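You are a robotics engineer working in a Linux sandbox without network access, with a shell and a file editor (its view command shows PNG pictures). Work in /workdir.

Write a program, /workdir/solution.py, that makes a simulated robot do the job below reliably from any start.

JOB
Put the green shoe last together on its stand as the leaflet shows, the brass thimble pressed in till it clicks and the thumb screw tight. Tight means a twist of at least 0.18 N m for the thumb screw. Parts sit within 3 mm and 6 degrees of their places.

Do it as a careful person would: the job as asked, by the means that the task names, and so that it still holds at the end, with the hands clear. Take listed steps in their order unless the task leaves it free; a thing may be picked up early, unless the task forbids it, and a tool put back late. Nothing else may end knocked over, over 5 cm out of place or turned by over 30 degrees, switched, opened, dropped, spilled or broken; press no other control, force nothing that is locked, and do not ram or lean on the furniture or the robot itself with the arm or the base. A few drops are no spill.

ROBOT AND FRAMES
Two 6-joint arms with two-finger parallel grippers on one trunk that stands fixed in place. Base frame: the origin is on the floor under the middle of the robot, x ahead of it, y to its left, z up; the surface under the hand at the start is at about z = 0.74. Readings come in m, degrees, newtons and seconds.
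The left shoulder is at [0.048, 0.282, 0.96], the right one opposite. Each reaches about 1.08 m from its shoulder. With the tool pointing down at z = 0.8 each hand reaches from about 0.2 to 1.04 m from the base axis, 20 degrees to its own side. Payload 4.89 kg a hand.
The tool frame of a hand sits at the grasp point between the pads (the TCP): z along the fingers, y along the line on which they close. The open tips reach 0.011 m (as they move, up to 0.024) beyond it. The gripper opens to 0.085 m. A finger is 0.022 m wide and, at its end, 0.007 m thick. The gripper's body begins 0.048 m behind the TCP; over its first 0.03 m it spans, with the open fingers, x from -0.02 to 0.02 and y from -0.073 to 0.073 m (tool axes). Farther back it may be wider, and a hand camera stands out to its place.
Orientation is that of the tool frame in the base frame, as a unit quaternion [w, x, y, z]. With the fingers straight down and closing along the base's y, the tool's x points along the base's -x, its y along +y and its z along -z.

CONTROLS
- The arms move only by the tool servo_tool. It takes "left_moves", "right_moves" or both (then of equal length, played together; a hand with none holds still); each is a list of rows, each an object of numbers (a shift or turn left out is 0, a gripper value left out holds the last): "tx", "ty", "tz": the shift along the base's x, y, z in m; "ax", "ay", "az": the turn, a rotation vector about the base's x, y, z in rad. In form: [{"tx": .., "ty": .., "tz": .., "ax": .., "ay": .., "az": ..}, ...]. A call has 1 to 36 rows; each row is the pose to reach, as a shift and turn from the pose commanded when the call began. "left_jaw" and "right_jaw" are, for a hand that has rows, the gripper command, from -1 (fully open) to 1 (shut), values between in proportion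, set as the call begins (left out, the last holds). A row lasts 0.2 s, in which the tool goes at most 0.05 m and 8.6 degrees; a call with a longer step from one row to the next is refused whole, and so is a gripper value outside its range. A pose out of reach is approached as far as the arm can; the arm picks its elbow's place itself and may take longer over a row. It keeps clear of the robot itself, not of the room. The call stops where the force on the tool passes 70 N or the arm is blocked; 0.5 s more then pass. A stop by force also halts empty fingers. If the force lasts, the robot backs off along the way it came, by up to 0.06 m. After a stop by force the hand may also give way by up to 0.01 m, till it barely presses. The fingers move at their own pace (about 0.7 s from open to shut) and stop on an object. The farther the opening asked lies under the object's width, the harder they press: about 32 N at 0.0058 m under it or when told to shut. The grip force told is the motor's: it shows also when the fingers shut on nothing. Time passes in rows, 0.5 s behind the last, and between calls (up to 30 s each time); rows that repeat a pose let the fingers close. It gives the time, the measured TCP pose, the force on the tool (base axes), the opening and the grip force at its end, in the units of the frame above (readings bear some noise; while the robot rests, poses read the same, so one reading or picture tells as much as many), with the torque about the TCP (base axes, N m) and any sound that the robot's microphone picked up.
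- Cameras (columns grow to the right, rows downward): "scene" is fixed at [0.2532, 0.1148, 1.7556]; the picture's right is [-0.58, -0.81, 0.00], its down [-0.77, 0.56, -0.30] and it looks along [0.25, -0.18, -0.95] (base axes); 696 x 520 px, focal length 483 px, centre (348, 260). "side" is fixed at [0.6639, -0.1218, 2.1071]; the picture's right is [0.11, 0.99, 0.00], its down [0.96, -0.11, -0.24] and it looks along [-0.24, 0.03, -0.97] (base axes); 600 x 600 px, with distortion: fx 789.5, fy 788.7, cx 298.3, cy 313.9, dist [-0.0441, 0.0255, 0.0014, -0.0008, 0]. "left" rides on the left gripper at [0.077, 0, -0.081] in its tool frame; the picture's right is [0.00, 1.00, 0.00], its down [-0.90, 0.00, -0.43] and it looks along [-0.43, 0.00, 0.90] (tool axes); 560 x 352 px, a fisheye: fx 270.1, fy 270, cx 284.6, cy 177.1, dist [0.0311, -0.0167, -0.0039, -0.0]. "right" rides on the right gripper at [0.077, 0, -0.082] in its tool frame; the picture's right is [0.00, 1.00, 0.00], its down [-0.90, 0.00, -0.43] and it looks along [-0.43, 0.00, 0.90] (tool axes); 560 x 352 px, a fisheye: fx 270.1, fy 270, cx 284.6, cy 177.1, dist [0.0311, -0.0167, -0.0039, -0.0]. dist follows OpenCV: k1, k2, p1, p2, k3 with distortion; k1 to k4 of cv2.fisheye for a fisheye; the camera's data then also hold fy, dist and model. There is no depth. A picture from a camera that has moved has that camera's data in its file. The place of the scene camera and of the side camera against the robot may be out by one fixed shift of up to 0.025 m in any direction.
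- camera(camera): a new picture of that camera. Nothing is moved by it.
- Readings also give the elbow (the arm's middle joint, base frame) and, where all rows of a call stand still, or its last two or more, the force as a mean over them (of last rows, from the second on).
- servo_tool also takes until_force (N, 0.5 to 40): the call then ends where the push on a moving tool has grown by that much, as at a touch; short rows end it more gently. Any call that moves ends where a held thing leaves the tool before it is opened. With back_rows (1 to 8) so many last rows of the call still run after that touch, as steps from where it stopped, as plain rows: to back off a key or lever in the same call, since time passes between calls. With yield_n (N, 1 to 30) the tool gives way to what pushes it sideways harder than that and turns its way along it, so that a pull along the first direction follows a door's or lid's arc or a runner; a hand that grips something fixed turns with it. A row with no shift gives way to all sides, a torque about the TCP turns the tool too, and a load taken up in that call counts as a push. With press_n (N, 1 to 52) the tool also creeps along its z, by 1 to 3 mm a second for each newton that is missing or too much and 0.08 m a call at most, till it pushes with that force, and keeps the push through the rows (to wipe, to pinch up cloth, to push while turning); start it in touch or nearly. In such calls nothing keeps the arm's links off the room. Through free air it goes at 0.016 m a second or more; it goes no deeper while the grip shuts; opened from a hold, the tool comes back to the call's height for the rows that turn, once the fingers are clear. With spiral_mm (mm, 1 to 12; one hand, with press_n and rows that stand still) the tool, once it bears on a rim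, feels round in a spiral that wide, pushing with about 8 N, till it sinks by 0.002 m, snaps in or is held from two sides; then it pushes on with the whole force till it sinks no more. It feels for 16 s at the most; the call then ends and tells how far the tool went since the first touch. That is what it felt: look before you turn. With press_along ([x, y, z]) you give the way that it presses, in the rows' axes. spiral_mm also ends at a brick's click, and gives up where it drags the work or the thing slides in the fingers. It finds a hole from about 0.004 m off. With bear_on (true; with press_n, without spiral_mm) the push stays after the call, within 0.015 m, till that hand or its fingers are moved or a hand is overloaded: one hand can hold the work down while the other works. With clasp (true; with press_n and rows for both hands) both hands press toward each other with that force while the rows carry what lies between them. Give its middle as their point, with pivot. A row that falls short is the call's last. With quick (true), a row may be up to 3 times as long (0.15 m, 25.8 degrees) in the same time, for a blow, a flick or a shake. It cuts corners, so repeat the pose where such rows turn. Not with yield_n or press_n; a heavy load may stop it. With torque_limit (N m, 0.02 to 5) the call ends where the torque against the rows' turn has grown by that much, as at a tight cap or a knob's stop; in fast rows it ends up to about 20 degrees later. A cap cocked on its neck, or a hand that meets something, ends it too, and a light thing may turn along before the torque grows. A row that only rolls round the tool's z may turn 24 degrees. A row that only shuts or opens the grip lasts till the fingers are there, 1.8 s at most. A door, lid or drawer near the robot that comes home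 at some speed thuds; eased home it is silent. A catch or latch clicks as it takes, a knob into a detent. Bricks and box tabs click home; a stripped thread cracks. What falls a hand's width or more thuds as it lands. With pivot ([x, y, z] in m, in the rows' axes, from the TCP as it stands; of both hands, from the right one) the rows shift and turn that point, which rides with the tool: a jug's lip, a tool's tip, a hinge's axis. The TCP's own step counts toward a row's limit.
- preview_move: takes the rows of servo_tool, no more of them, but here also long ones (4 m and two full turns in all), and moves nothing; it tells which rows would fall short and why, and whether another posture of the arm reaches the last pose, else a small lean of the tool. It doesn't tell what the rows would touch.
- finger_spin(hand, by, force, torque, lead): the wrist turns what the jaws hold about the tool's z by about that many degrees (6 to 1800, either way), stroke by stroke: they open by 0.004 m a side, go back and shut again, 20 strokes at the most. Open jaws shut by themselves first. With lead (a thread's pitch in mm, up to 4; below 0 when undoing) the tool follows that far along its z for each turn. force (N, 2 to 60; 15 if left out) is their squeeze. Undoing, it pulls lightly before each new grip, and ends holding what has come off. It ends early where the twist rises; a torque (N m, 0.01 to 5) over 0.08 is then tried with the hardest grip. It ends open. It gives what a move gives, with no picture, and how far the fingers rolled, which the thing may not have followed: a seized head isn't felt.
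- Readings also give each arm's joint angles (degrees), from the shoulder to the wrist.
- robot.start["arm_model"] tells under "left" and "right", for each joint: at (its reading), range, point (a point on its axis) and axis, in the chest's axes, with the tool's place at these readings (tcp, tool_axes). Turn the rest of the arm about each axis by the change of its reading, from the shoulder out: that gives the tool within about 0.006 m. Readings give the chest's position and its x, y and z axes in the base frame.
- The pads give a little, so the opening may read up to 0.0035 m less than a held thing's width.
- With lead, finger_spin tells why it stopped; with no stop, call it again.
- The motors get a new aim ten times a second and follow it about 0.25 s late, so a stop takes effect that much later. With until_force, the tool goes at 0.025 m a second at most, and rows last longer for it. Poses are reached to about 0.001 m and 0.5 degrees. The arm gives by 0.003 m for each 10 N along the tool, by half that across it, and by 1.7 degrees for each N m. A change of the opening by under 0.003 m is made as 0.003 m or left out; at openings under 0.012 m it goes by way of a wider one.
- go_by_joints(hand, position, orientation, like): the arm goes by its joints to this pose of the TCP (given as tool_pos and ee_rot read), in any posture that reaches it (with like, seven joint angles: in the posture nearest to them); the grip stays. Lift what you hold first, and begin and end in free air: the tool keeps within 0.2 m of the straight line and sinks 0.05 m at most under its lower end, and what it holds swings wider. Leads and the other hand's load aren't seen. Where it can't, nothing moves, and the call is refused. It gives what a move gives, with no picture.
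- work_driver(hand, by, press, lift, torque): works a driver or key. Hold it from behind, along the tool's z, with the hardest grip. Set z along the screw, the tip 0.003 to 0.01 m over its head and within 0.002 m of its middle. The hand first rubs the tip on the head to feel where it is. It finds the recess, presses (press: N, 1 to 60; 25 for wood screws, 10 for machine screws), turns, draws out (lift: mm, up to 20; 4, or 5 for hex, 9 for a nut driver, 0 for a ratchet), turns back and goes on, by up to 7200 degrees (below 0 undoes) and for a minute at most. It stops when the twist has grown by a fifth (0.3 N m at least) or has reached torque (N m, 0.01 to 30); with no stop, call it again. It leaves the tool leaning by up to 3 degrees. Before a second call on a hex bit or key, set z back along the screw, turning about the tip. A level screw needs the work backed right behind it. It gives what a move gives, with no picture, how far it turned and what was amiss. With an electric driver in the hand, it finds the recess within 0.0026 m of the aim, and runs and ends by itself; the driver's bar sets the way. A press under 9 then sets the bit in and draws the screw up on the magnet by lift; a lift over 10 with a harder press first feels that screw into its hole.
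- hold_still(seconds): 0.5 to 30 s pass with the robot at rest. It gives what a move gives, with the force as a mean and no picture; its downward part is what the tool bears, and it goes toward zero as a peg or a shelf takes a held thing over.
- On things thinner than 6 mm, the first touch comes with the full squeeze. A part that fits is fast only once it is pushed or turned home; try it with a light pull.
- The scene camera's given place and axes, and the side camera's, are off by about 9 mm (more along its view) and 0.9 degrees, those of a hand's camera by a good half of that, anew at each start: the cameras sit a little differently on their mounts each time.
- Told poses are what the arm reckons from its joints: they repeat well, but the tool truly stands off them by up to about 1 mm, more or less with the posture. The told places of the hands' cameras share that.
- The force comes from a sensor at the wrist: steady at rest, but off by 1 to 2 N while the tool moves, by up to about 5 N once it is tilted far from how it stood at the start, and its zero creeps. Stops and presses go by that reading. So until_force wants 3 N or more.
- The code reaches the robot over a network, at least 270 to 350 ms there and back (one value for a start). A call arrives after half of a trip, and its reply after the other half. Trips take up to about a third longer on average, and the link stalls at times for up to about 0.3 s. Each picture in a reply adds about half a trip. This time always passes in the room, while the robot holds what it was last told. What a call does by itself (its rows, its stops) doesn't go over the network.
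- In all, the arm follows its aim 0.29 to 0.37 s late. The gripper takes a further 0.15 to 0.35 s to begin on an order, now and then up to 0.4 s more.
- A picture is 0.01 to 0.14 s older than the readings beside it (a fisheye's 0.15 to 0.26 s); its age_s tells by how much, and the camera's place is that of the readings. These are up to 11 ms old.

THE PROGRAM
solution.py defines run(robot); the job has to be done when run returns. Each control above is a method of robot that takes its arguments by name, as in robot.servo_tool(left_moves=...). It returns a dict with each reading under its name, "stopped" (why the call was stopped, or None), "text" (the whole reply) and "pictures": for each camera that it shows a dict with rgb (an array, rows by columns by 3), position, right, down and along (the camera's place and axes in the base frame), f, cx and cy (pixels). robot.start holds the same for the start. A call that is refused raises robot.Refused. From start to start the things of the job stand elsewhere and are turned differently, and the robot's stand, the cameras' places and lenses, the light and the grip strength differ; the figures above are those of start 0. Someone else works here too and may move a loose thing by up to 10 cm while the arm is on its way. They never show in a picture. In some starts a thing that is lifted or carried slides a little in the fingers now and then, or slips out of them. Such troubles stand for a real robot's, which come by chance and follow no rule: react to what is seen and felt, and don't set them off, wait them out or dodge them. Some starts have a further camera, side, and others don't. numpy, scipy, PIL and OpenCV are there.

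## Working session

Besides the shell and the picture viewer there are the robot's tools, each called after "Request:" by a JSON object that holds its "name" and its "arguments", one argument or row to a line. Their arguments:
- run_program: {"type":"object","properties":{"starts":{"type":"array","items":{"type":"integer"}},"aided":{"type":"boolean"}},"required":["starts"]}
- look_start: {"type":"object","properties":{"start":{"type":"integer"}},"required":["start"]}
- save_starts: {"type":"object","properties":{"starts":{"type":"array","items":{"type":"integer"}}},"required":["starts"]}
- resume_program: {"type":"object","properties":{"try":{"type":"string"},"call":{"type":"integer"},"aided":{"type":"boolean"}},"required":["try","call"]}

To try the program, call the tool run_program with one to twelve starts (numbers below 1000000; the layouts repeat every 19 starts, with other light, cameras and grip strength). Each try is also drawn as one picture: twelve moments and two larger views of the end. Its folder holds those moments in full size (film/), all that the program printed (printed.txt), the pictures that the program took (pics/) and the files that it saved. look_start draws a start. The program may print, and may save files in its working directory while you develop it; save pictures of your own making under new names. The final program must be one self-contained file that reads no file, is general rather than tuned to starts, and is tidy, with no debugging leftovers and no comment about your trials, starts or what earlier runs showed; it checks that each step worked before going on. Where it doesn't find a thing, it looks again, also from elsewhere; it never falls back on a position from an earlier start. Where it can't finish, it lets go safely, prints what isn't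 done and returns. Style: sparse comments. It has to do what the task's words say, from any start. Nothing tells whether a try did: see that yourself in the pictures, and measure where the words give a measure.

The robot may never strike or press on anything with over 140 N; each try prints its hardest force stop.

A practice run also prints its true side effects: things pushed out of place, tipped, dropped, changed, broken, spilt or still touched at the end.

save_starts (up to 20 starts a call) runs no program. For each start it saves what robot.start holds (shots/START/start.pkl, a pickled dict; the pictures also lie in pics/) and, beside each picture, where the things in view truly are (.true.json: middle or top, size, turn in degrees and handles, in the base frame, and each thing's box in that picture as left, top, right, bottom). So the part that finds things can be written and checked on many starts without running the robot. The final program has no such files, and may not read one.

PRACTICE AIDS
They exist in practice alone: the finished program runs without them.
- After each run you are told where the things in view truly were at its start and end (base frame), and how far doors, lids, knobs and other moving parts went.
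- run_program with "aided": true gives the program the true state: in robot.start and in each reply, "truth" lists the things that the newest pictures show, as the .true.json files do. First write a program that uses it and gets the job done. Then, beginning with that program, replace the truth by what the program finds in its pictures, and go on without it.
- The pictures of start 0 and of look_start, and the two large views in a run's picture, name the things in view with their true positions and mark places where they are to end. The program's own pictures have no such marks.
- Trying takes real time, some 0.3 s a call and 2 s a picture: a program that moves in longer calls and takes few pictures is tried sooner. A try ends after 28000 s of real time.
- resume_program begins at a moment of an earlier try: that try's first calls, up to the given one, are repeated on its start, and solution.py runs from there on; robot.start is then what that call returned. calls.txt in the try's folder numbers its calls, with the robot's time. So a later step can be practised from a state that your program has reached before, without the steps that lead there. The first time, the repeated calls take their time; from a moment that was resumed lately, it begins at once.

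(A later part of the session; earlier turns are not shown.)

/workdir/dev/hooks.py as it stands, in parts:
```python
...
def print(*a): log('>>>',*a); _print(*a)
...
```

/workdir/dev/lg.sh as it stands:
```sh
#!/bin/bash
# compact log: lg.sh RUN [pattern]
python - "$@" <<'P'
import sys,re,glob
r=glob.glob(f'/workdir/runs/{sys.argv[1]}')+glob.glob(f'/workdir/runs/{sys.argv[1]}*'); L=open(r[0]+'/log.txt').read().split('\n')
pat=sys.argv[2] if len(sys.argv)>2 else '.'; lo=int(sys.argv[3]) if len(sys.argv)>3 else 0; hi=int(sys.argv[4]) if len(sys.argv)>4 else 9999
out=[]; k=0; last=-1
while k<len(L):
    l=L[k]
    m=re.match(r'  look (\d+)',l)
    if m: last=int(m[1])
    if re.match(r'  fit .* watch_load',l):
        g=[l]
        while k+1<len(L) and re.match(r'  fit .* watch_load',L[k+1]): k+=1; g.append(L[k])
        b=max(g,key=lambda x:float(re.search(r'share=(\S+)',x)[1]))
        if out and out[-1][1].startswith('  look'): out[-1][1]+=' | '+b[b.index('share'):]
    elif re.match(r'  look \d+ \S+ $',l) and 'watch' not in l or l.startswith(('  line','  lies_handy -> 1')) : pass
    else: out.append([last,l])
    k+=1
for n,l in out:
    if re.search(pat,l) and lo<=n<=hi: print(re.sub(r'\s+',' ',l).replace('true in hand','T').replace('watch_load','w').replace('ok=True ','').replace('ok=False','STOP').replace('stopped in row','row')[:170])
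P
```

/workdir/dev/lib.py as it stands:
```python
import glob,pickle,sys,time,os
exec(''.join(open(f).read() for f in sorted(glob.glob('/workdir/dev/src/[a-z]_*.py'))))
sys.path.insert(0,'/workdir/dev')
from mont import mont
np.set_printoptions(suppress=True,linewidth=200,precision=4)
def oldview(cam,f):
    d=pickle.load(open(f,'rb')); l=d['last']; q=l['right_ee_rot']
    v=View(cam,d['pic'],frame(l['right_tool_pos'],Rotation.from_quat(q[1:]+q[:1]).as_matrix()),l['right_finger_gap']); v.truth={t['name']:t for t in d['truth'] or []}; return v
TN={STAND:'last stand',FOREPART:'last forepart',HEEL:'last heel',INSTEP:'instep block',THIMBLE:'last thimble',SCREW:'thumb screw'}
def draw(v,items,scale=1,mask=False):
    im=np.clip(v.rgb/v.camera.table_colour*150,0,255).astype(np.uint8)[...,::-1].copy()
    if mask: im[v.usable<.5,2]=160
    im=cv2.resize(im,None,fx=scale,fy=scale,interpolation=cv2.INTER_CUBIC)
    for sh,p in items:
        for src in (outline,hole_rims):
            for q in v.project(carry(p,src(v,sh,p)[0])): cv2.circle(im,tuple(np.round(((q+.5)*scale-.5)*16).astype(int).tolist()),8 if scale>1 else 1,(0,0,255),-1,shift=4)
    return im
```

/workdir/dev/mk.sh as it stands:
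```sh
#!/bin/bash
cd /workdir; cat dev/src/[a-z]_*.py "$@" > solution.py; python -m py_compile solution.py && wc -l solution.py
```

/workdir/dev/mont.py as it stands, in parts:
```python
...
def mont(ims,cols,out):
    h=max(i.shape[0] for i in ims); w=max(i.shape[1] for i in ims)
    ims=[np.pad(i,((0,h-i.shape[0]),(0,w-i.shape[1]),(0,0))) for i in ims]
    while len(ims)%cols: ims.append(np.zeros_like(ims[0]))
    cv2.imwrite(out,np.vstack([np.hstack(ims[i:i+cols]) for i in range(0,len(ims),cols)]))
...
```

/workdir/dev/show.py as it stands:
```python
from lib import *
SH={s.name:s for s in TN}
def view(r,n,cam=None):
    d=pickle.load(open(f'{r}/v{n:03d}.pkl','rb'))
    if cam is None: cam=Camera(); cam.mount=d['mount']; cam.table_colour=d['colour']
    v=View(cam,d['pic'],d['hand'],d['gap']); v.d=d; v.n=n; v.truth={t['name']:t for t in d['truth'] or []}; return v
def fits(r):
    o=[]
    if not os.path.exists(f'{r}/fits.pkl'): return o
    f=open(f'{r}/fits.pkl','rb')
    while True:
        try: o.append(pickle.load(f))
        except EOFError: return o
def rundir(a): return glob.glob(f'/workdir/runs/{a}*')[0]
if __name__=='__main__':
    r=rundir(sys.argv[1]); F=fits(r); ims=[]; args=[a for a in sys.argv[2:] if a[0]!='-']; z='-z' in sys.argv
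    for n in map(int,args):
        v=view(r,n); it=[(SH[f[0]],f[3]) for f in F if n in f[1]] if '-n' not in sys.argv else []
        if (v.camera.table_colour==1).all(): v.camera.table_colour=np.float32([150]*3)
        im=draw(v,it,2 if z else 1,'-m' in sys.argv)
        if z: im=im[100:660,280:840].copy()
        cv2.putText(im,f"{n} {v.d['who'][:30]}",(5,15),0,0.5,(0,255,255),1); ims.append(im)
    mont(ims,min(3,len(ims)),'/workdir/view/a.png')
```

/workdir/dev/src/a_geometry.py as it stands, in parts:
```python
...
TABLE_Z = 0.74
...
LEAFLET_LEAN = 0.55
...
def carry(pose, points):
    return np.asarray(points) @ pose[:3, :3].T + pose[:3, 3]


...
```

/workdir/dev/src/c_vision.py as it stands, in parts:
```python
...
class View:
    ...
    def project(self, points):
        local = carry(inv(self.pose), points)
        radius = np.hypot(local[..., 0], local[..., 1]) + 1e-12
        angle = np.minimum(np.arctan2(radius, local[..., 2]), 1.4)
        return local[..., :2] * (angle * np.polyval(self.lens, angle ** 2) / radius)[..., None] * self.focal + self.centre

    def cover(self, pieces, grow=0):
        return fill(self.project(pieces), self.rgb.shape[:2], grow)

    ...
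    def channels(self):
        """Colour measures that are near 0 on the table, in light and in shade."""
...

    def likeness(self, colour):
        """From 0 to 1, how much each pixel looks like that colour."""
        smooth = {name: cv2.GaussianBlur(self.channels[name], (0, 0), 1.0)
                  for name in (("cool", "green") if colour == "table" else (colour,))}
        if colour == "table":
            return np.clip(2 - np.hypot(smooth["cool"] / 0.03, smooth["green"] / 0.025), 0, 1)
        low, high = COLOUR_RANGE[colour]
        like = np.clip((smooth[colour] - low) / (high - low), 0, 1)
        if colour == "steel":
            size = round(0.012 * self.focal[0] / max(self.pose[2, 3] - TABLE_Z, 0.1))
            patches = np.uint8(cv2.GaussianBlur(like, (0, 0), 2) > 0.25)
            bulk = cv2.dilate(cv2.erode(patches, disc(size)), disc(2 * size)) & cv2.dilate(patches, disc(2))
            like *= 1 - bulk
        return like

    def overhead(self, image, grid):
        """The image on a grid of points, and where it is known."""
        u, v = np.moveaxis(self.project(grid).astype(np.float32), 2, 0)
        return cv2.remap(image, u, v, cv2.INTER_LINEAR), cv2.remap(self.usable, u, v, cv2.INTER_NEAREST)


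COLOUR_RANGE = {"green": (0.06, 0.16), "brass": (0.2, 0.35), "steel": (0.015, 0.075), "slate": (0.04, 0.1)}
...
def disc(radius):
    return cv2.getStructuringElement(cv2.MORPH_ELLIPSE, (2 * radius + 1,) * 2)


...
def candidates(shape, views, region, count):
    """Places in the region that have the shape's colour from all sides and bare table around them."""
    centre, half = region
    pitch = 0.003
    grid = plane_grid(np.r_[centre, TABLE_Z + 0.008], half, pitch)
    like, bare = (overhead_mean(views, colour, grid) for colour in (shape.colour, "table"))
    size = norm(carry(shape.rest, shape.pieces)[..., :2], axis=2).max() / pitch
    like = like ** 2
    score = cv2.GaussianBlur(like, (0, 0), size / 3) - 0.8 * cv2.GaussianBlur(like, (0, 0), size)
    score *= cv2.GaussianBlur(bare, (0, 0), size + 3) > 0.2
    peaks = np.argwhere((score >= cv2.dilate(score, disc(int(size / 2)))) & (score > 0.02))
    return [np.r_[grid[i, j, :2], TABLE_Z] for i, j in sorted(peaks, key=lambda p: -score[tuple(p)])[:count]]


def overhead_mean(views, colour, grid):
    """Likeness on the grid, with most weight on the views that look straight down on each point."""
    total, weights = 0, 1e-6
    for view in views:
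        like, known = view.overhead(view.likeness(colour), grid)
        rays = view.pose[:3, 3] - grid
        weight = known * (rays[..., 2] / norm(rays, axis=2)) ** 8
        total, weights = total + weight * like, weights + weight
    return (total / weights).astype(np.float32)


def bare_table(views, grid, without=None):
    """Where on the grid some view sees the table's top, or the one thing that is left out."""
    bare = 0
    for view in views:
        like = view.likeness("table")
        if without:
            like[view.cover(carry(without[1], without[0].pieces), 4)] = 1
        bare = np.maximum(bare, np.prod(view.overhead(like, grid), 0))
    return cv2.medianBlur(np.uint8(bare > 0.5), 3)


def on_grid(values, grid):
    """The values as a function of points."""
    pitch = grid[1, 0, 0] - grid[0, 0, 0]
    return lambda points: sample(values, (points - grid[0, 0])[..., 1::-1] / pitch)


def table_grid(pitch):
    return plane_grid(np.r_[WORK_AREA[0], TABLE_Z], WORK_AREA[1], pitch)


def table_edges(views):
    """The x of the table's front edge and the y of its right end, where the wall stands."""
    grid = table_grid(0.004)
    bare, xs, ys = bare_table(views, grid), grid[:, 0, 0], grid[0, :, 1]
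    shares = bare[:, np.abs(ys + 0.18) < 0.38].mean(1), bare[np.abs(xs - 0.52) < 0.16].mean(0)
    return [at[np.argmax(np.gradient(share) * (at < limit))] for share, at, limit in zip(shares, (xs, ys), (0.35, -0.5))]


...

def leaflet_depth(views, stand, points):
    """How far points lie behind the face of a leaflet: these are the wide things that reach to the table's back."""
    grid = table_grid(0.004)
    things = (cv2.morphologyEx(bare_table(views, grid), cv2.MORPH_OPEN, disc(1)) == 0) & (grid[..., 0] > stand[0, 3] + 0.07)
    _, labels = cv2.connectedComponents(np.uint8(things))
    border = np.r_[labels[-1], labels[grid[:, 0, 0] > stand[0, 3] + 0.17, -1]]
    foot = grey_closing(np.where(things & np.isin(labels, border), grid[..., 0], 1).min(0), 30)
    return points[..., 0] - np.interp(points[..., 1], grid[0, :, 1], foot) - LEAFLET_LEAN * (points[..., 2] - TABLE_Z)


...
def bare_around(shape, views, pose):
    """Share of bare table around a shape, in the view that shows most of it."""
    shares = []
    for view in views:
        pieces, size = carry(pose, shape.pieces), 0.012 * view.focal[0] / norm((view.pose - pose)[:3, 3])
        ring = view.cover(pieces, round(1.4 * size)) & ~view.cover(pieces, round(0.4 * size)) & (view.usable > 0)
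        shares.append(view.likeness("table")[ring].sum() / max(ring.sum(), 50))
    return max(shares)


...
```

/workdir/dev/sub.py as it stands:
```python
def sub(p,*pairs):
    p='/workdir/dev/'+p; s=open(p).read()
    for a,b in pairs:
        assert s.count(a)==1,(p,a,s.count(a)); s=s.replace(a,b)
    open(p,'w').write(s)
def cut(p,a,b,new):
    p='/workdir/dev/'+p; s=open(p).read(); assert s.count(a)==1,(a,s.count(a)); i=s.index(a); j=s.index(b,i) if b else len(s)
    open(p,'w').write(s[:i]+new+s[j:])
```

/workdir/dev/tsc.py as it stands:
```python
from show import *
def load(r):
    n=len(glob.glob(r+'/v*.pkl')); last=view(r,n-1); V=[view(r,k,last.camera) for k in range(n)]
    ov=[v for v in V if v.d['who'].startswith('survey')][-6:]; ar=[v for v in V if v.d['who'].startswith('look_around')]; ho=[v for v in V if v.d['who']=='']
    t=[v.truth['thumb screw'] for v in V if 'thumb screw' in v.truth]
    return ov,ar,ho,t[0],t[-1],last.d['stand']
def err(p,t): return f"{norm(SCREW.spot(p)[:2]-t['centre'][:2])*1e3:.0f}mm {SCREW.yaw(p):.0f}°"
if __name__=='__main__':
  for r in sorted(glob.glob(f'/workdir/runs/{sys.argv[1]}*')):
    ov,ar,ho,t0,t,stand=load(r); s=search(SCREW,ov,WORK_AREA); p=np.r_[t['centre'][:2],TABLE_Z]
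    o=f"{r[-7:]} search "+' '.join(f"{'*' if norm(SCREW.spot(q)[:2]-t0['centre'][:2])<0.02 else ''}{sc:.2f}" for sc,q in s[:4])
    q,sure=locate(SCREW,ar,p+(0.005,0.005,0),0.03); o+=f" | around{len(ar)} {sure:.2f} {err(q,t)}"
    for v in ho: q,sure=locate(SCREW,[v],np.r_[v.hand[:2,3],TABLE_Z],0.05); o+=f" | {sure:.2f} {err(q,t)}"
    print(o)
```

```bash
cd /workdir/dev; grep -m1 "out of reach" ../runs/024_start62/log.txt | cut -c1-600; grep -n -B3 -m1 "out of reach\|short" ../runs/024_start62/calls.txt | cut -c1-300; echo; ./lg.sh 024_start64 . 0 300 | grep -v "^ fit\|look .* w<" | sed -n '18,62p' | cut -c1-170
```

```text
  550s travel<look_around [] ok=True off=[ 0.5 -0.9 15.6] z=0.8856 F=[0.9, 0.8, 1.2] gap=0.0853 right hand out of reach, approached as far as the arm can: row 10 (row 10: the arm would meet the other arm; short by 0.016 m and 0.0 degrees) 

 crowding 469.6 yaw -88
 grasps thimble n=756 0.4s [(51, -178, 0, 37), (68, -178, 15, 37), (86, -178, 0, 37), (96, 2, 0, 37)]
 296s close_on<lay_out [] off=[0.1 0. 0.2] z=0.7670 F=[0.0, -1.0, 0.4] gap=0.0356 
 311s put_down<lay_out [4] STOP off=[ 0.4 -0.4 1.9] z=0.7670 F=[0.0, -1.0, 1.0] gap=0.0356 
 locate thimble sure=0.75 at [ 441.8 -345. 740. ] yaw 90.5 moved 2
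 crowding 0.0 yaw 90
 342s close_on<take_pin [] off=[0. 0. 0.1] z=0.7677 F=[-1.0, 0.4, 0.0] gap=0.0209 
 373s head_height<g [4] STOP off=[-0.2 0.4 5.8] z=0.8521 F=[-0.2, -0.5, 1.0] gap=0.0 
 head_height -> 0.0098
 375s press_thimble<work [12] off=[ 0.4 0.3 -0.2] z=0.8519 F=[-2.4, -2.6, 11.8] gap=0.0 
 378s press_thimble<work [20] off=[-0.5 -0.5 -0.7] z=0.8512 F=[-3.8, -3.8, 18.2] gap=0.0 heard: snap 
 search thumb screw [(0.55, [275.0, -196.0]), (0.14, [619.0, 23.0]), (0.11, [557.0, 17.0]), (0.11, [575.0, -65.0])]
 locate thumb screw sure=0.46 at [ 275.1 -196.3 740. ] yaw -38.9 moved 0
 locate thumb screw sure=0.51 at [ 274.7 -196.3 740. ] yaw -38.3 moved 0
 crowding 0.0 yaw -38
 445s close_on<take_pin [] off=[ 0. -0.1 0.2] z=0.7687 F=[0.3, -0.5, 2.1] gap=0.0256 
 448s travel<set_pin [] STOP off=[-195.2 -215.4 -21. ] z=0.8711 F=[1.0, -0.8, 1.8] gap=0.0 row 4 (right hand): the held thing left the tool; the commanded pose is now the
>>> Trouble: the hand was stopped: row 4 (right hand): the held thing left the tool; the commanded pose is now the measured one
 stray_points thumb screw near [ 296. -214. 871.] [[325.0, -222.0, 750.0], [217.0, -378.0, 750.0], [537.0, -82.0, 814.0]]
 507s travel<look_around [] off=[-0.7 0.7 6.4] z=0.8740 F=[-0.5, -0.6, 0.3] gap=0.0853 right hand out of reach, approached as far as the arm can: row 13 (row 13: the arm 
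 508s travel<look_around [] off=[-0.6 0.7 6.5] z=0.8741 F=[-0.9, -0.5, 0.5] gap=0.0853 right hand out of reach, approached as far as the arm can: row 1 (row 1: the arm wo
>>> Trouble: the hand can't reach its aim
 stray_points thumb screw near [ 296. -214. 871.] [[325.0, -226.0, 750.0], [537.0, -6.0, 798.0], [485.0, -18.0, 838.0]]
 stray_points thumb screw near [ 325. -226. 750.] [[325.0, -222.0, 750.0], [385.0, -158.0, 838.0]]
 locate_stray thumb screw sure=0.00 middle [503.1 1.1 810.7] z-axis [0. 0. 1.] y-axis [0. 1. 0.] low 0.7857
 stray_points thumb screw near [537. -6. 798.] [[569.0, -50.0, 758.0], [617.0, 22.0, 758.0], [533.0, 2.0, 822.0]]
 locate_stray thumb screw sure=0.38 middle [559.8 -68. 769. ] z-axis [ 0.16 0.54 -0.83] y-axis [0.87 0.32 0.38] low 0.7410
 crowding 616.2 yaw 73
 grasps thumb screw n=718 0.4s [(299, -17, 30, 37), (300, -17, 15, 36), (305, -17, 0, 36), (306, -17, 15, 36)]
 617s close_on<lay_out [6] STOP off=[-5.6 0.5 12.3] z=0.8006 F=[0.5, -1.0, 2.4] gap=0.0482 
>>> Trouble: something is in the way to the thumb screw
 stray_points thumb screw near [ 296. -214. 871.] [[325.0, -222.0, 750.0], [225.0, -162.0, 758.0], [229.0, -362.0, 798.0]]
 674s travel<look_around [] off=[ 0.6 -0.1 8. ] z=0.8756 F=[-0.8, -0.9, -0.2] gap=0.0853 right hand out of reach, approached as far as the arm can: row 13 (row 13: the ar
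 676s travel<look_around [] off=[ 0.3 -0.1 6.7] z=0.8743 F=[-0.6, -1.0, 0.1] gap=0.0853 right hand out of reach, approached as far as the arm can: row 1 (row 1: the arm w
>>> Trouble: the hand can't reach its aim
 stray_points thumb screw near [ 296. -214. 871.] [[325.0, -218.0, 758.0], [537.0, -6.0, 798.0], [225.0, -186.0, 750.0]]
 stray_points thumb screw near [ 325. -218. 758.] [[325.0, -222.0, 750.0], [405.0, -206.0, 838.0]]
 locate_stray thumb screw sure=0.00 middle [503.2 1.4 810.7] z-axis [0. 0. 1.] y-axis [0. 1. 0.] low 0.7857
 stray_points thumb screw near [537. -6. 798.] [[565.0, -50.0, 766.0], [617.0, 18.0, 758.0], [461.0, -46.0, 774.0]]
 locate_stray thumb screw sure=0.25 middle [561.4 -68.7 769.9] z-axis [ 0.26 0.51 -0.82] y-axis [-0.95 0.27 -0.13] low 0.7420
 crowding 567.2 yaw 63
 grasps thumb screw n=707 0.3s [(268, 63, 45, 6), (298, -27, 0, 36), (306, 153, 0, 36), (308, -27, 15, 37)]
 782s close_on<lay_out [6] STOP off=[3.9 7.3 8.1] z=0.8026 F=[0.4, 0.2, 1.2] gap=0.0166 
>>> Trouble: something is in the way to the thumb screw
 stray_points thumb screw near [ 296. -214. 871.] [[325.0, -222.0, 750.0], [537.0, -78.0, 814.0], [225.0, -158.0, 766.0]]
```

```bash
cd /workdir/dev; ./lg.sh 024_start63 . 0 400 | grep -v "^ fit\|look .* w<\|stray_points" | sed -n '8,110p' | cut -c1-150 | grep -v "lower_home\|press_thimble"
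```

```text
 search instep block [(0.92, [696.0, 193.0]), (0.63, [397.0, 172.0]), (0.59, [459.0, -294.0]), (0.55, [391.0, -306.0])]
 locate instep block sure=0.94 at [695. 192. 740.] yaw 26.6 moved 2
 202s close_on<take_part [] off=[0.1 0. 0.2] z=0.7637 F=[0.0, -0.7, 0.6] gap=0.0459 
 search thimble [(0.73, [394.0, -165.0])]
 locate thimble sure=0.79 at [ 394.6 -166.3 740. ] yaw 88.6 moved 1
 crowding 87.5 yaw 89
 grasps thimble n=756 0.4s [(-5, 89, 0, 20), (-5, -91, 0, 20), (-4, 89, 0, 20), (-4, -91, 0, 20)]
 307s close_on<lay_out [] off=[-0.1 0.1 0. ] z=0.7672 F=[-0.1, -0.3, 0.9] gap=0.0207 
 317s put_down<lay_out [4] STOP off=[ 0.2 -0.4 15.3] z=0.7805 F=[0.0, -0.7, 0.6] gap=0.0207 
 locate thimble sure=0.79 at [ 442.7 -348.8 740. ] yaw 84.1 moved 7
 crowding 0.0 yaw 84
 353s close_on<take_pin [] off=[0. 0.1 0.1] z=0.7675 F=[-0.3, 0.8, -2.0] gap=0.0207 
 358s travel<set_pin [] STOP off=[ -91.9 -213.8 9. ] z=0.8851 F=[-0.2, -0.2, -1.7] gap=0.0 heard: thud row 8 (right hand): the held thing left the too
>>> Trouble: the hand was stopped: row 8 (right hand): the held thing left the tool; the commanded pose is now the measured one
 locate_stray thimble sure=0.95 middle [ 459.6 -337.8 750.5] z-axis [ 0.6 -0.79 0.14] y-axis [-0.29 -0.04 0.96] low 0.7413
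 locate thimble sure=0.84 at [ 460. -338. 740.] yaw -53.2 moved 0
 crowding 0.0 yaw -53
 grasps thimble n=756 0.4s [(-7, -53, 0, 20), (-7, 127, 0, 20), (-4, -53, 0, 20), (-4, 127, 0, 20)]
 456s close_on<lay_out [] off=[0. 0. 0.1] z=0.7674 F=[0.0, -0.3, 0.2] gap=0.0204 
 466s travel<put_down [] STOP off=[-0.3 0.2 0.5] z=0.7976 F=[-0.2, -0.6, 0.0] gap=0.0 row 8 (right hand): the held thing left the tool; the commanded 
>>> Trouble: the hand was stopped: row 8 (right hand): the held thing left the tool; the commanded pose is now the measured one
 locate_stray thimble sure=0.97 middle [ 439.7 -380.9 751. ] z-axis [ 0.08 -0.99 0.14] y-axis [-0.51 -0.16 -0.85] low 0.7419
 locate thimble sure=0.82 at [ 440.2 -381.6 740. ] yaw -85.2 moved 1
 crowding 0.0 yaw -85
 grasps thimble n=756 0.4s [(-7, 95, 0, 20), (-7, -85, 0, 20), (-4, 95, 0, 20), (-4, -85, 0, 20)]
 569s close_on<lay_out [] off=[ 0.1 -0.1 0. ] z=0.7675 F=[-0.1, -0.2, 0.2] gap=0.0204 
 585s put_down<lay_out [4] STOP off=[ 0.5 -0.3 2.2] z=0.7674 F=[0.2, -1.2, 0.8] gap=0.0204 
 locate thimble sure=0.78 at [ 443.1 -354.8 740. ] yaw 85.5 moved 8
 crowding 0.0 yaw 86
 620s close_on<take_pin [] off=[0. 0.1 0.1] z=0.7676 F=[0.0, 1.1, -1.6] gap=0.0207 
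 649s head_height<g [4] STOP off=[ 0.1 -0.2 4.4] z=0.8524 F=[0.6, -0.5, 0.4] gap=0.0 
 head_height -> 0.0084
 search thumb screw [(0.55, [392.0, -199.0]), (0.2, [671.0, -95.0]), (0.16, [676.0, -5.0]), (0.15, [321.0, 245.0])]
 locate thumb screw sure=0.48 at [ 391.3 -199.3 740. ] yaw -135.7 moved 1
 locate thumb screw sure=0.53 at [ 391.2 -199.4 740. ] yaw -134.4 moved 0
 crowding 0.0 yaw -134
 grasps thumb screw n=630 0.3s [(-10, 46, 0, 26), (-7, 46, 0, 26), (-4, 46, 0, 26), (-3, 46, 0, 26)]
 725s close_on<lay_out [] off=[0. 0. 0.1] z=0.7671 F=[0.5, -0.6, 0.7] gap=0.0252 
 730s travel<put_down [] STOP off=[16.8 79.2 77.2] z=0.8742 F=[0.1, -0.1, -0.4] gap=0.0 heard: thud row 10 (right hand): the held thing left the tool;
>>> Trouble: the hand was stopped: row 10 (right hand): the held thing left the tool; the commanded pose is now the measured one
 locate_stray thumb screw sure=0.00 middle [545.7 -38. 812.4] z-axis [0. 0. 1.] y-axis [0. 1. 0.] low 0.7874
 locate_stray thumb screw sure=0.22 middle [482.8 -65.6 783.1] z-axis [ 0.55 -0.73 -0.4 ] y-axis [-0.62 -0.04 -0.79] low 0.7612
 crowding 215.6 yaw -53
 grasps thumb screw n=756 0.4s [(25, -53, 15, 6), (25, 127, 15, 6), (26, 127, 15, 6), (26, -53, 15, 6)]
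 849s close_on<lay_out [] off=[ 0. -0.1 0. ] z=0.7994 F=[0.0, -0.9, -0.1] gap=0.0 
>>> Trouble: the fingers missed the thumb screw
 locate_stray thumb screw sure=0.00 middle [545.6 -38. 812.4] z-axis [0. 0. 1.] y-axis [0. 1. 0.] low 0.7874
 locate_stray thumb screw sure=0.71 middle [ 377.3 -222.4 775.9] z-axis [ 0.02 -0. -1. ] y-axis [0.49 0.87 0.01] low 0.7506
 crowding 0.0 yaw -6
 grasps thumb screw n=567 0.3s [(54, -6, 45, 26), (56, -6, 45, 26), (57, -6, 45, 26), (59, -26, 45, 26)]
 968s close_on<lay_out [] off=[0.1 0. 0.1] z=0.7662 F=[-0.2, -0.5, -1.5] gap=0.0252 
 975s travel<put_down [] STOP off=[-0.3 -0.5 77.1] z=0.8735 F=[0.4, -0.7, 0.8] gap=0.0 heard: thud row 22 (right hand): the held thing left the tool; 
>>> Trouble: the hand was stopped: row 22 (right hand): the held thing left the tool; the commanded pose is now the measured one
 locate_stray thumb screw sure=0.00 middle [545.6 -38. 812.4] z-axis [0. 0. 1.] y-axis [0. 1. 0.] low 0.7874
 locate_stray thumb screw sure=0.53 middle [ 667.4 -121.3 750.6] z-axis [0.11 0.99 0.07] y-axis [-0.4 -0.02 0.92] low 0.7386
 crowding 618.4 yaw 84
 grasps thumb screw n=756 0.4s [(89, -6, 0, 50), (100, -6, 15, 51), (148, -6, 0, 51), (204, -6, 15, 51)]
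 1096s close_on<lay_out [] off=[ 0. -0.1 -0.4] z=0.7670 F=[0.7, -0.5, -0.4] gap=0.0 
>>> Trouble: the fingers missed the thumb screw
 locate_stray thumb screw sure=0.00 middle [545.7 -38.1 812.4] z-axis [0. 0. 1.] y-axis [0. 1. 0.] low 0.7874
 locate_stray thumb screw sure=0.54 middle [676.9 -84.1 750.5] z-axis [-0.09 -0.99 0.06] y-axis [-0.26 -0.04 -0.96] low 0.7384
 crowding 601.1 yaw -95
 grasps thumb screw n=756 0.4s [(175, -5, 0, 50), (201, -5, 0, 51), (207, -5, 15, 51), (232, -5, 15, 51)]
 1215s close_on<lay_out [6] STOP off=[0. 0.4 5.3] z=0.7720 F=[-0.2, 0.2, -0.5] gap=0.0613 
>>> Trouble: something is in the way to the thumb screw
 locate_stray thumb screw sure=0.00 middle [545.5 -38.1 812.4] z-axis [0. 0. 1.] y-axis [0. 1. 0.] low 0.7874
 locate_stray thumb screw sure=0.46 middle [679.4 -89.5 750. ] z-axis [-0.08 -1. 0.04] y-axis [ 0.17 -0.05 -0.98] low 0.7377
 crowding 607.7 yaw -95
 grasps thumb screw n=756 0.4s [(124, -5, 0, 50), (177, -5, 0, 50), (209, -5, 15, 50), (228, -5, 15, 50)]
 1333s close_on<lay_out [6] STOP off=[-13.6 1.1 24.3] z=0.7883 F=[-0.3, 0.6, -0.4] gap=0.0613 
>>> Trouble: something is in the way to the thumb screw
 locate_stray thumb screw sure=0.00 middle [545.8 -38. 812.4] z-axis [0. 0. 1.] y-axis [0. 1. 0.] low 0.7874
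 locate_stray thumb screw sure=0.49 middle [679.5 -89.1 749.5] z-axis [-0.08 -1. 0.03] y-axis [ 0.42 -0.01 0.91] low 0.7369
 crowding 630.3 yaw -95
 grasps thumb screw n=756 0.4s [(144, -5, 0, 50), (197, -5, 0, 50), (214, -5, 15, 50), (277, -5, 15, 50)]
 1451s close_on<lay_out [6] STOP off=[ -0.8 -16.7 28.9] z=0.7988 F=[0.7, -0.3, 0.5] gap=0.0165 
>>> Trouble: something is in the way to the thumb screw
 locate_stray thumb screw sure=0.00 middle [545.9 -38. 812.4] z-axis [0. 0. 1.] y-axis [0. 1. 0.] low 0.7874
 locate_stray thumb screw sure=0.50 middle [687. -87.9 749.7] z-axis [-0.1 -0.99 0.06] y-axis [ 0.57 -0.01 0.82] low 0.7376
 crowding 602.3 yaw -96
 grasps thumb screw n=756 0.4s [(213, -6, 15, 51), (231, -6, 15, 50), (232, -6, 0, 50), (257, -6, 15, 51)]
 1569s close_on<lay_out [6] STOP off=[10.5 -0.5 39.2] z=0.8064 F=[-1.4, 0.2, 0.1] gap=0.0613 
>>> Trouble: something is in the way to the thumb screw
 locate_stray thumb screw sure=0.00 middle [545.7 -38.1 812.4] z-axis [0. 0. 1.] y-axis [0. 1. 0.] low 0.7874
 locate_stray thumb screw sure=0.86 middle [ 436. -291.4 775.5] z-axis [ 0.04 -0.04 -1. ] y-axis [ 0.58 -0.81 0.05] low 0.7499
 crowding 0.0 yaw -41
 grasps thumb screw n=664 0.4s [(52, -41, 45, 26), (55, -41, 45, 26), (57, -61, 45, 26), (57, 119, 45, 26)]
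 1686s close_on<lay_out [] off=[0. 0. 0.1] z=0.7655 F=[-0.3, -0.7, 0.2] gap=0.0252 
 1701s put_down<lay_out [4] STOP off=[-0.2 0.2 8.8] z=0.7739 F=[0.5, -0.3, 1.2] gap=0.0252 
 locate thumb screw sure=0.59 at [ 436.9 -363.8 740. ] yaw 90.1 moved 12
 crowding 0.0 yaw 90
 1739s close_on<take_pin [] off=[ 0.2 -0.2 -1. ] z=0.7683 F=[-0.3, 1.0, -1.8] gap=0.0252 
 1771s head_height<g [4] STOP off=[ 0.2 0.1 15.9] z=0.8639 F=[-0.1, -0.8, 0.6] gap=0.0 
 head_height -> 0.0199
 1778s close_on<tighten_screw [] off=[0. 0. 0.] z=0.8522 F=[0.3, -0.5, 0.8] gap=0.0252 
 1845s spin [0.5447, -0.0376, 0.8502] fingers rolled: 1030.0 strokes: 7
```

```bash
cd /workdir/dev; grep -n "locate_stray thumb screw" ../runs/024_start64/log.txt | head -2 | cut -c1-60; python - <<'P'
from show import *
r=rundir('024_start64'); F=[f for f in fits(r) if f[0]=='thumb screw']
for f in F[:5]: print(f[1],round(f[4],2))
ims=[];Ls=[]
for n in F[2][1]:
    v=view(r,n); c=v.project(np.array([0.324,-0.224,0.765])).astype(int); x,y=np.clip(c[0]-50,0,460),np.clip(c[1]-50,0,252)
    im=cv2.resize(v.rgb[y:y+100,x:x+100,::-1],None,fx=3,fy=3); L=cv2.resize(np.uint8(255*v.likeness('steel'))[y:y+100,x:x+100],None,fx=3,fy=3); T=cv2.resize(np.uint8(255*v.likeness('table'))[y:y+100,x:x+100],None,fx=3,fy=3)
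    ims.append(np.r_[im,np.dstack([L]*3),np.dstack([T]*3)])
cv2.imwrite('/workdir/view/a.png',np.hstack(ims))
P
```

```text
125:  locate_stray thumb screw sure=0.00 middle [503.1   1.1
127:  locate_stray thumb screw sure=0.38 middle [559.8 -68. 
[46, 47, 48, 49, 50] 0.46
[51, 52] 0.51
[72, 73, 74, 75, 76] 0.0
[77, 78, 79, 80, 81] 0.38
[101, 102, 103, 104, 105] 0.0
```

View /workdir/view/a.png

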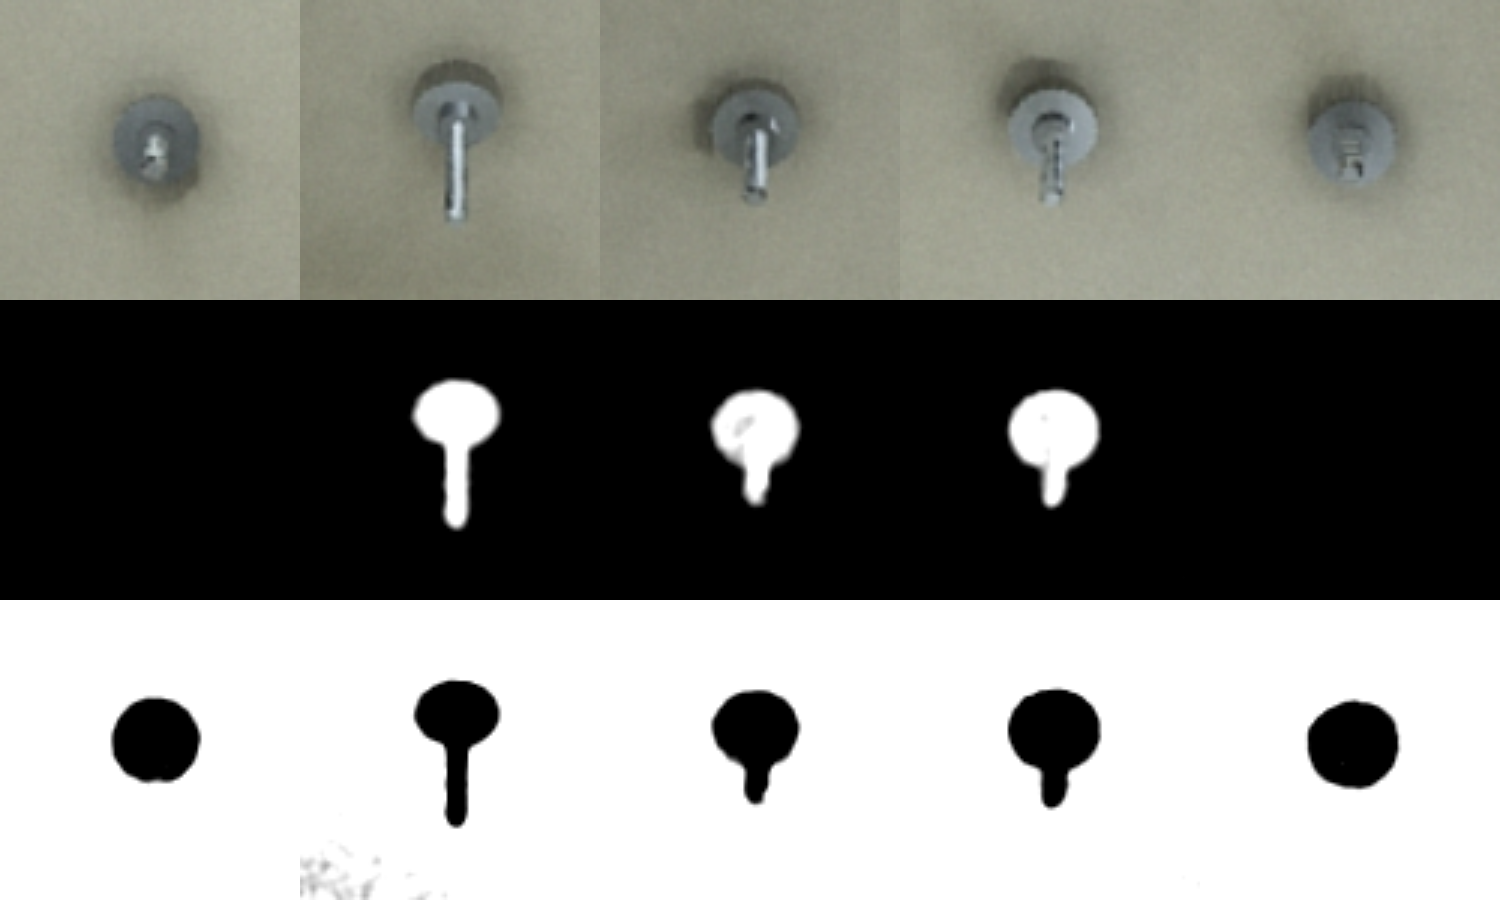

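```bash
cd /workdir/dev; python - <<'P'
from sub import *
sub('src/c_vision.py',
 ('''    def likeness(self, colour):
        """From 0 to 1, how much each pixel looks like that colour."""
        smooth = {name: cv2.GaussianBlur(self.channels[name], (0, 0), 1.0)
                  for name in (("cool", "green") if colour == "table" else (colour,))}
        if colour == "table":
            return np.clip(2 - np.hypot(smooth["cool"] / 0.03, smooth["green"] / 0.025), 0, 1)
        low, high = COLOUR_RANGE[colour]
        like = np.clip((smooth[colour] - low) / (high - low), 0, 1)
''','''    def smooth(self, channel):
        return cv2.GaussianBlur(self.channels[channel], (0, 0), 1.0)

    def bare(self, without=None):
        """From 0 to 1, how much each pixel looks like the table, or belongs to the one thing that is left out."""
        like = np.clip(2 - np.hypot(self.smooth("cool") / 0.03, self.smooth("green") / 0.025), 0, 1)
        if without:
            like[self.cover(carry(without[1], without[0].pieces), 4)] = 1
        return like

    def likeness(self, colour):
        """From 0 to 1, how much each pixel looks like that colour."""
        low, high = COLOUR_RANGE[colour]
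        like = np.clip((self.smooth(colour) - low) / (high - low), 0, 1)
'''),
 ("round(0.012 * self.focal[0] / max(","round(0.017 * self.focal[0] / max("),
 ('''    like, bare = (overhead_mean(views, colour, grid) for colour in (shape.colour, "table"))
''','''    like, bare = overhead_mean(views, lambda view: view.likeness(shape.colour), grid), overhead_mean(views, View.bare, grid)
'''),
 ('''def overhead_mean(views, colour, grid):
    """Likeness on the grid, with''','''def overhead_mean(views, image, grid):
    """An image of each view on the grid, with'''),
 ("view.overhead(view.likeness(colour), grid)\n        rays","view.overhead(image(view), grid)\n        rays"),
 ('''    bare = 0
    for view in views:
        like = view.likeness("table")
        if without:
            like[view.cover(carry(without[1], without[0].pieces), 4)] = 1
        bare = np.maximum(bare, np.prod(view.overhead(like, grid), 0))
''','''    bare = np.max([np.prod(view.overhead(view.bare(without), grid), 0) for view in views], 0)
'''),
 ('view.likeness("table")[ring]','view.bare()[ring]'),
 ('''def leaflet_depth(views, stand, points):
    """How far points lie behind the face of a leaflet: these are the wide things that reach to the table's back."""''',
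  '''def leaflet_map(views, stand):
    """How far points lie behind the face of a leaflet: these are the wide things that reach to the table's back."""'''),
 ("    return points[..., 0] - np.interp(points[..., 1], grid[0, :, 1], foot) - LEAFLET_LEAN * (points[..., 2] - TABLE_Z)",
  "    return lambda at: at[..., 0] - np.interp(at[..., 1], grid[0, :, 1], foot) - LEAFLET_LEAN * (at[..., 2] - TABLE_Z)"),
 ('''def leaflet_map(''','''def cluttered_map(views, without, front):
    """Whether anything at all is seen near points of the table."""
    grid = table_grid(0.004)
    things = (overhead_mean(views, lambda view: view.bare(without), grid) < 0.7) & (grid[..., 0] > front + 0.012)
    return on_grid(cv2.dilate(cv2.medianBlur(np.uint8(things), 3), disc(4)), grid)


def leaflet_map('''),
)
P
grep -n '"table"\|leaflet_depth' src/*.py lib.py hooks.py tsc.py; cat lib.py; ./mk.sh dev/hooks.py; cat > tm.py <<'P'
from show import *
ims=[]
for r in sorted(glob.glob('/workdir/runs/024*')):
    n=len(glob.glob(r+'/v*.pkl')); last=view(r,n-1); V=[view(r,k,last.camera) for k in range(min(n,60))]
    ov=[v for v in V if v.d['who'].startswith('survey') and len(v.d['placed'])==3][:6] or V[:6]
    front,wall=table_edges(ov); grid=table_grid(0.004)
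    m=overhead_mean(ov,View.bare,grid); c=cluttered_map(ov,None,front)(grid)
    rgb=np.dstack([overhead_mean(ov,lambda v:np.float32(v.rgb[...,k]),grid) for k in (2,1,0)])
    rgb[...,2]+=90*(c>0)
    ims.append(cv2.resize(np.uint8(rgb.clip(0,255))[::-1,::-1],None,fx=1.6,fy=1.6))
mont(ims,3,'/workdir/view/a.png')
P
python tm.py
```

```text
src/g_job.py:88:        return leaflet_depth(self.overview, self.stand, points)
import glob,pickle,sys,time,os
exec(''.join(open(f).read() for f in sorted(glob.glob('/workdir/dev/src/[a-z]_*.py'))))
sys.path.insert(0,'/workdir/dev')
from mont import mont
np.set_printoptions(suppress=True,linewidth=200,precision=4)
def oldview(cam,f):
    d=pickle.load(open(f,'rb')); l=d['last']; q=l['right_ee_rot']
    v=View(cam,d['pic'],frame(l['right_tool_pos'],Rotation.from_quat(q[1:]+q[:1]).as_matrix()),l['right_finger_gap']); v.truth={t['name']:t for t in d['truth'] or []}; return v
TN={STAND:'last stand',FOREPART:'last forepart',HEEL:'last heel',INSTEP:'instep block',THIMBLE:'last thimble',SCREW:'thumb screw'}
def draw(v,items,scale=1,mask=False):
    im=np.clip(v.rgb/v.camera.table_colour*150,0,255).astype(np.uint8)[...,::-1].copy()
    if mask: im[v.usable<.5,2]=160
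    im=cv2.resize(im,None,fx=scale,fy=scale,interpolation=cv2.INTER_CUBIC)
    for sh,p in items:
        for src in (outline,hole_rims):
            for q in v.project(carry(p,src(v,sh,p)[0])): cv2.circle(im,tuple(np.round(((q+.5)*scale-.5)*16).astype(int).tolist()),8 if scale>1 else 1,(0,0,255),-1,shift=4)
    return im
1513 solution.py
```

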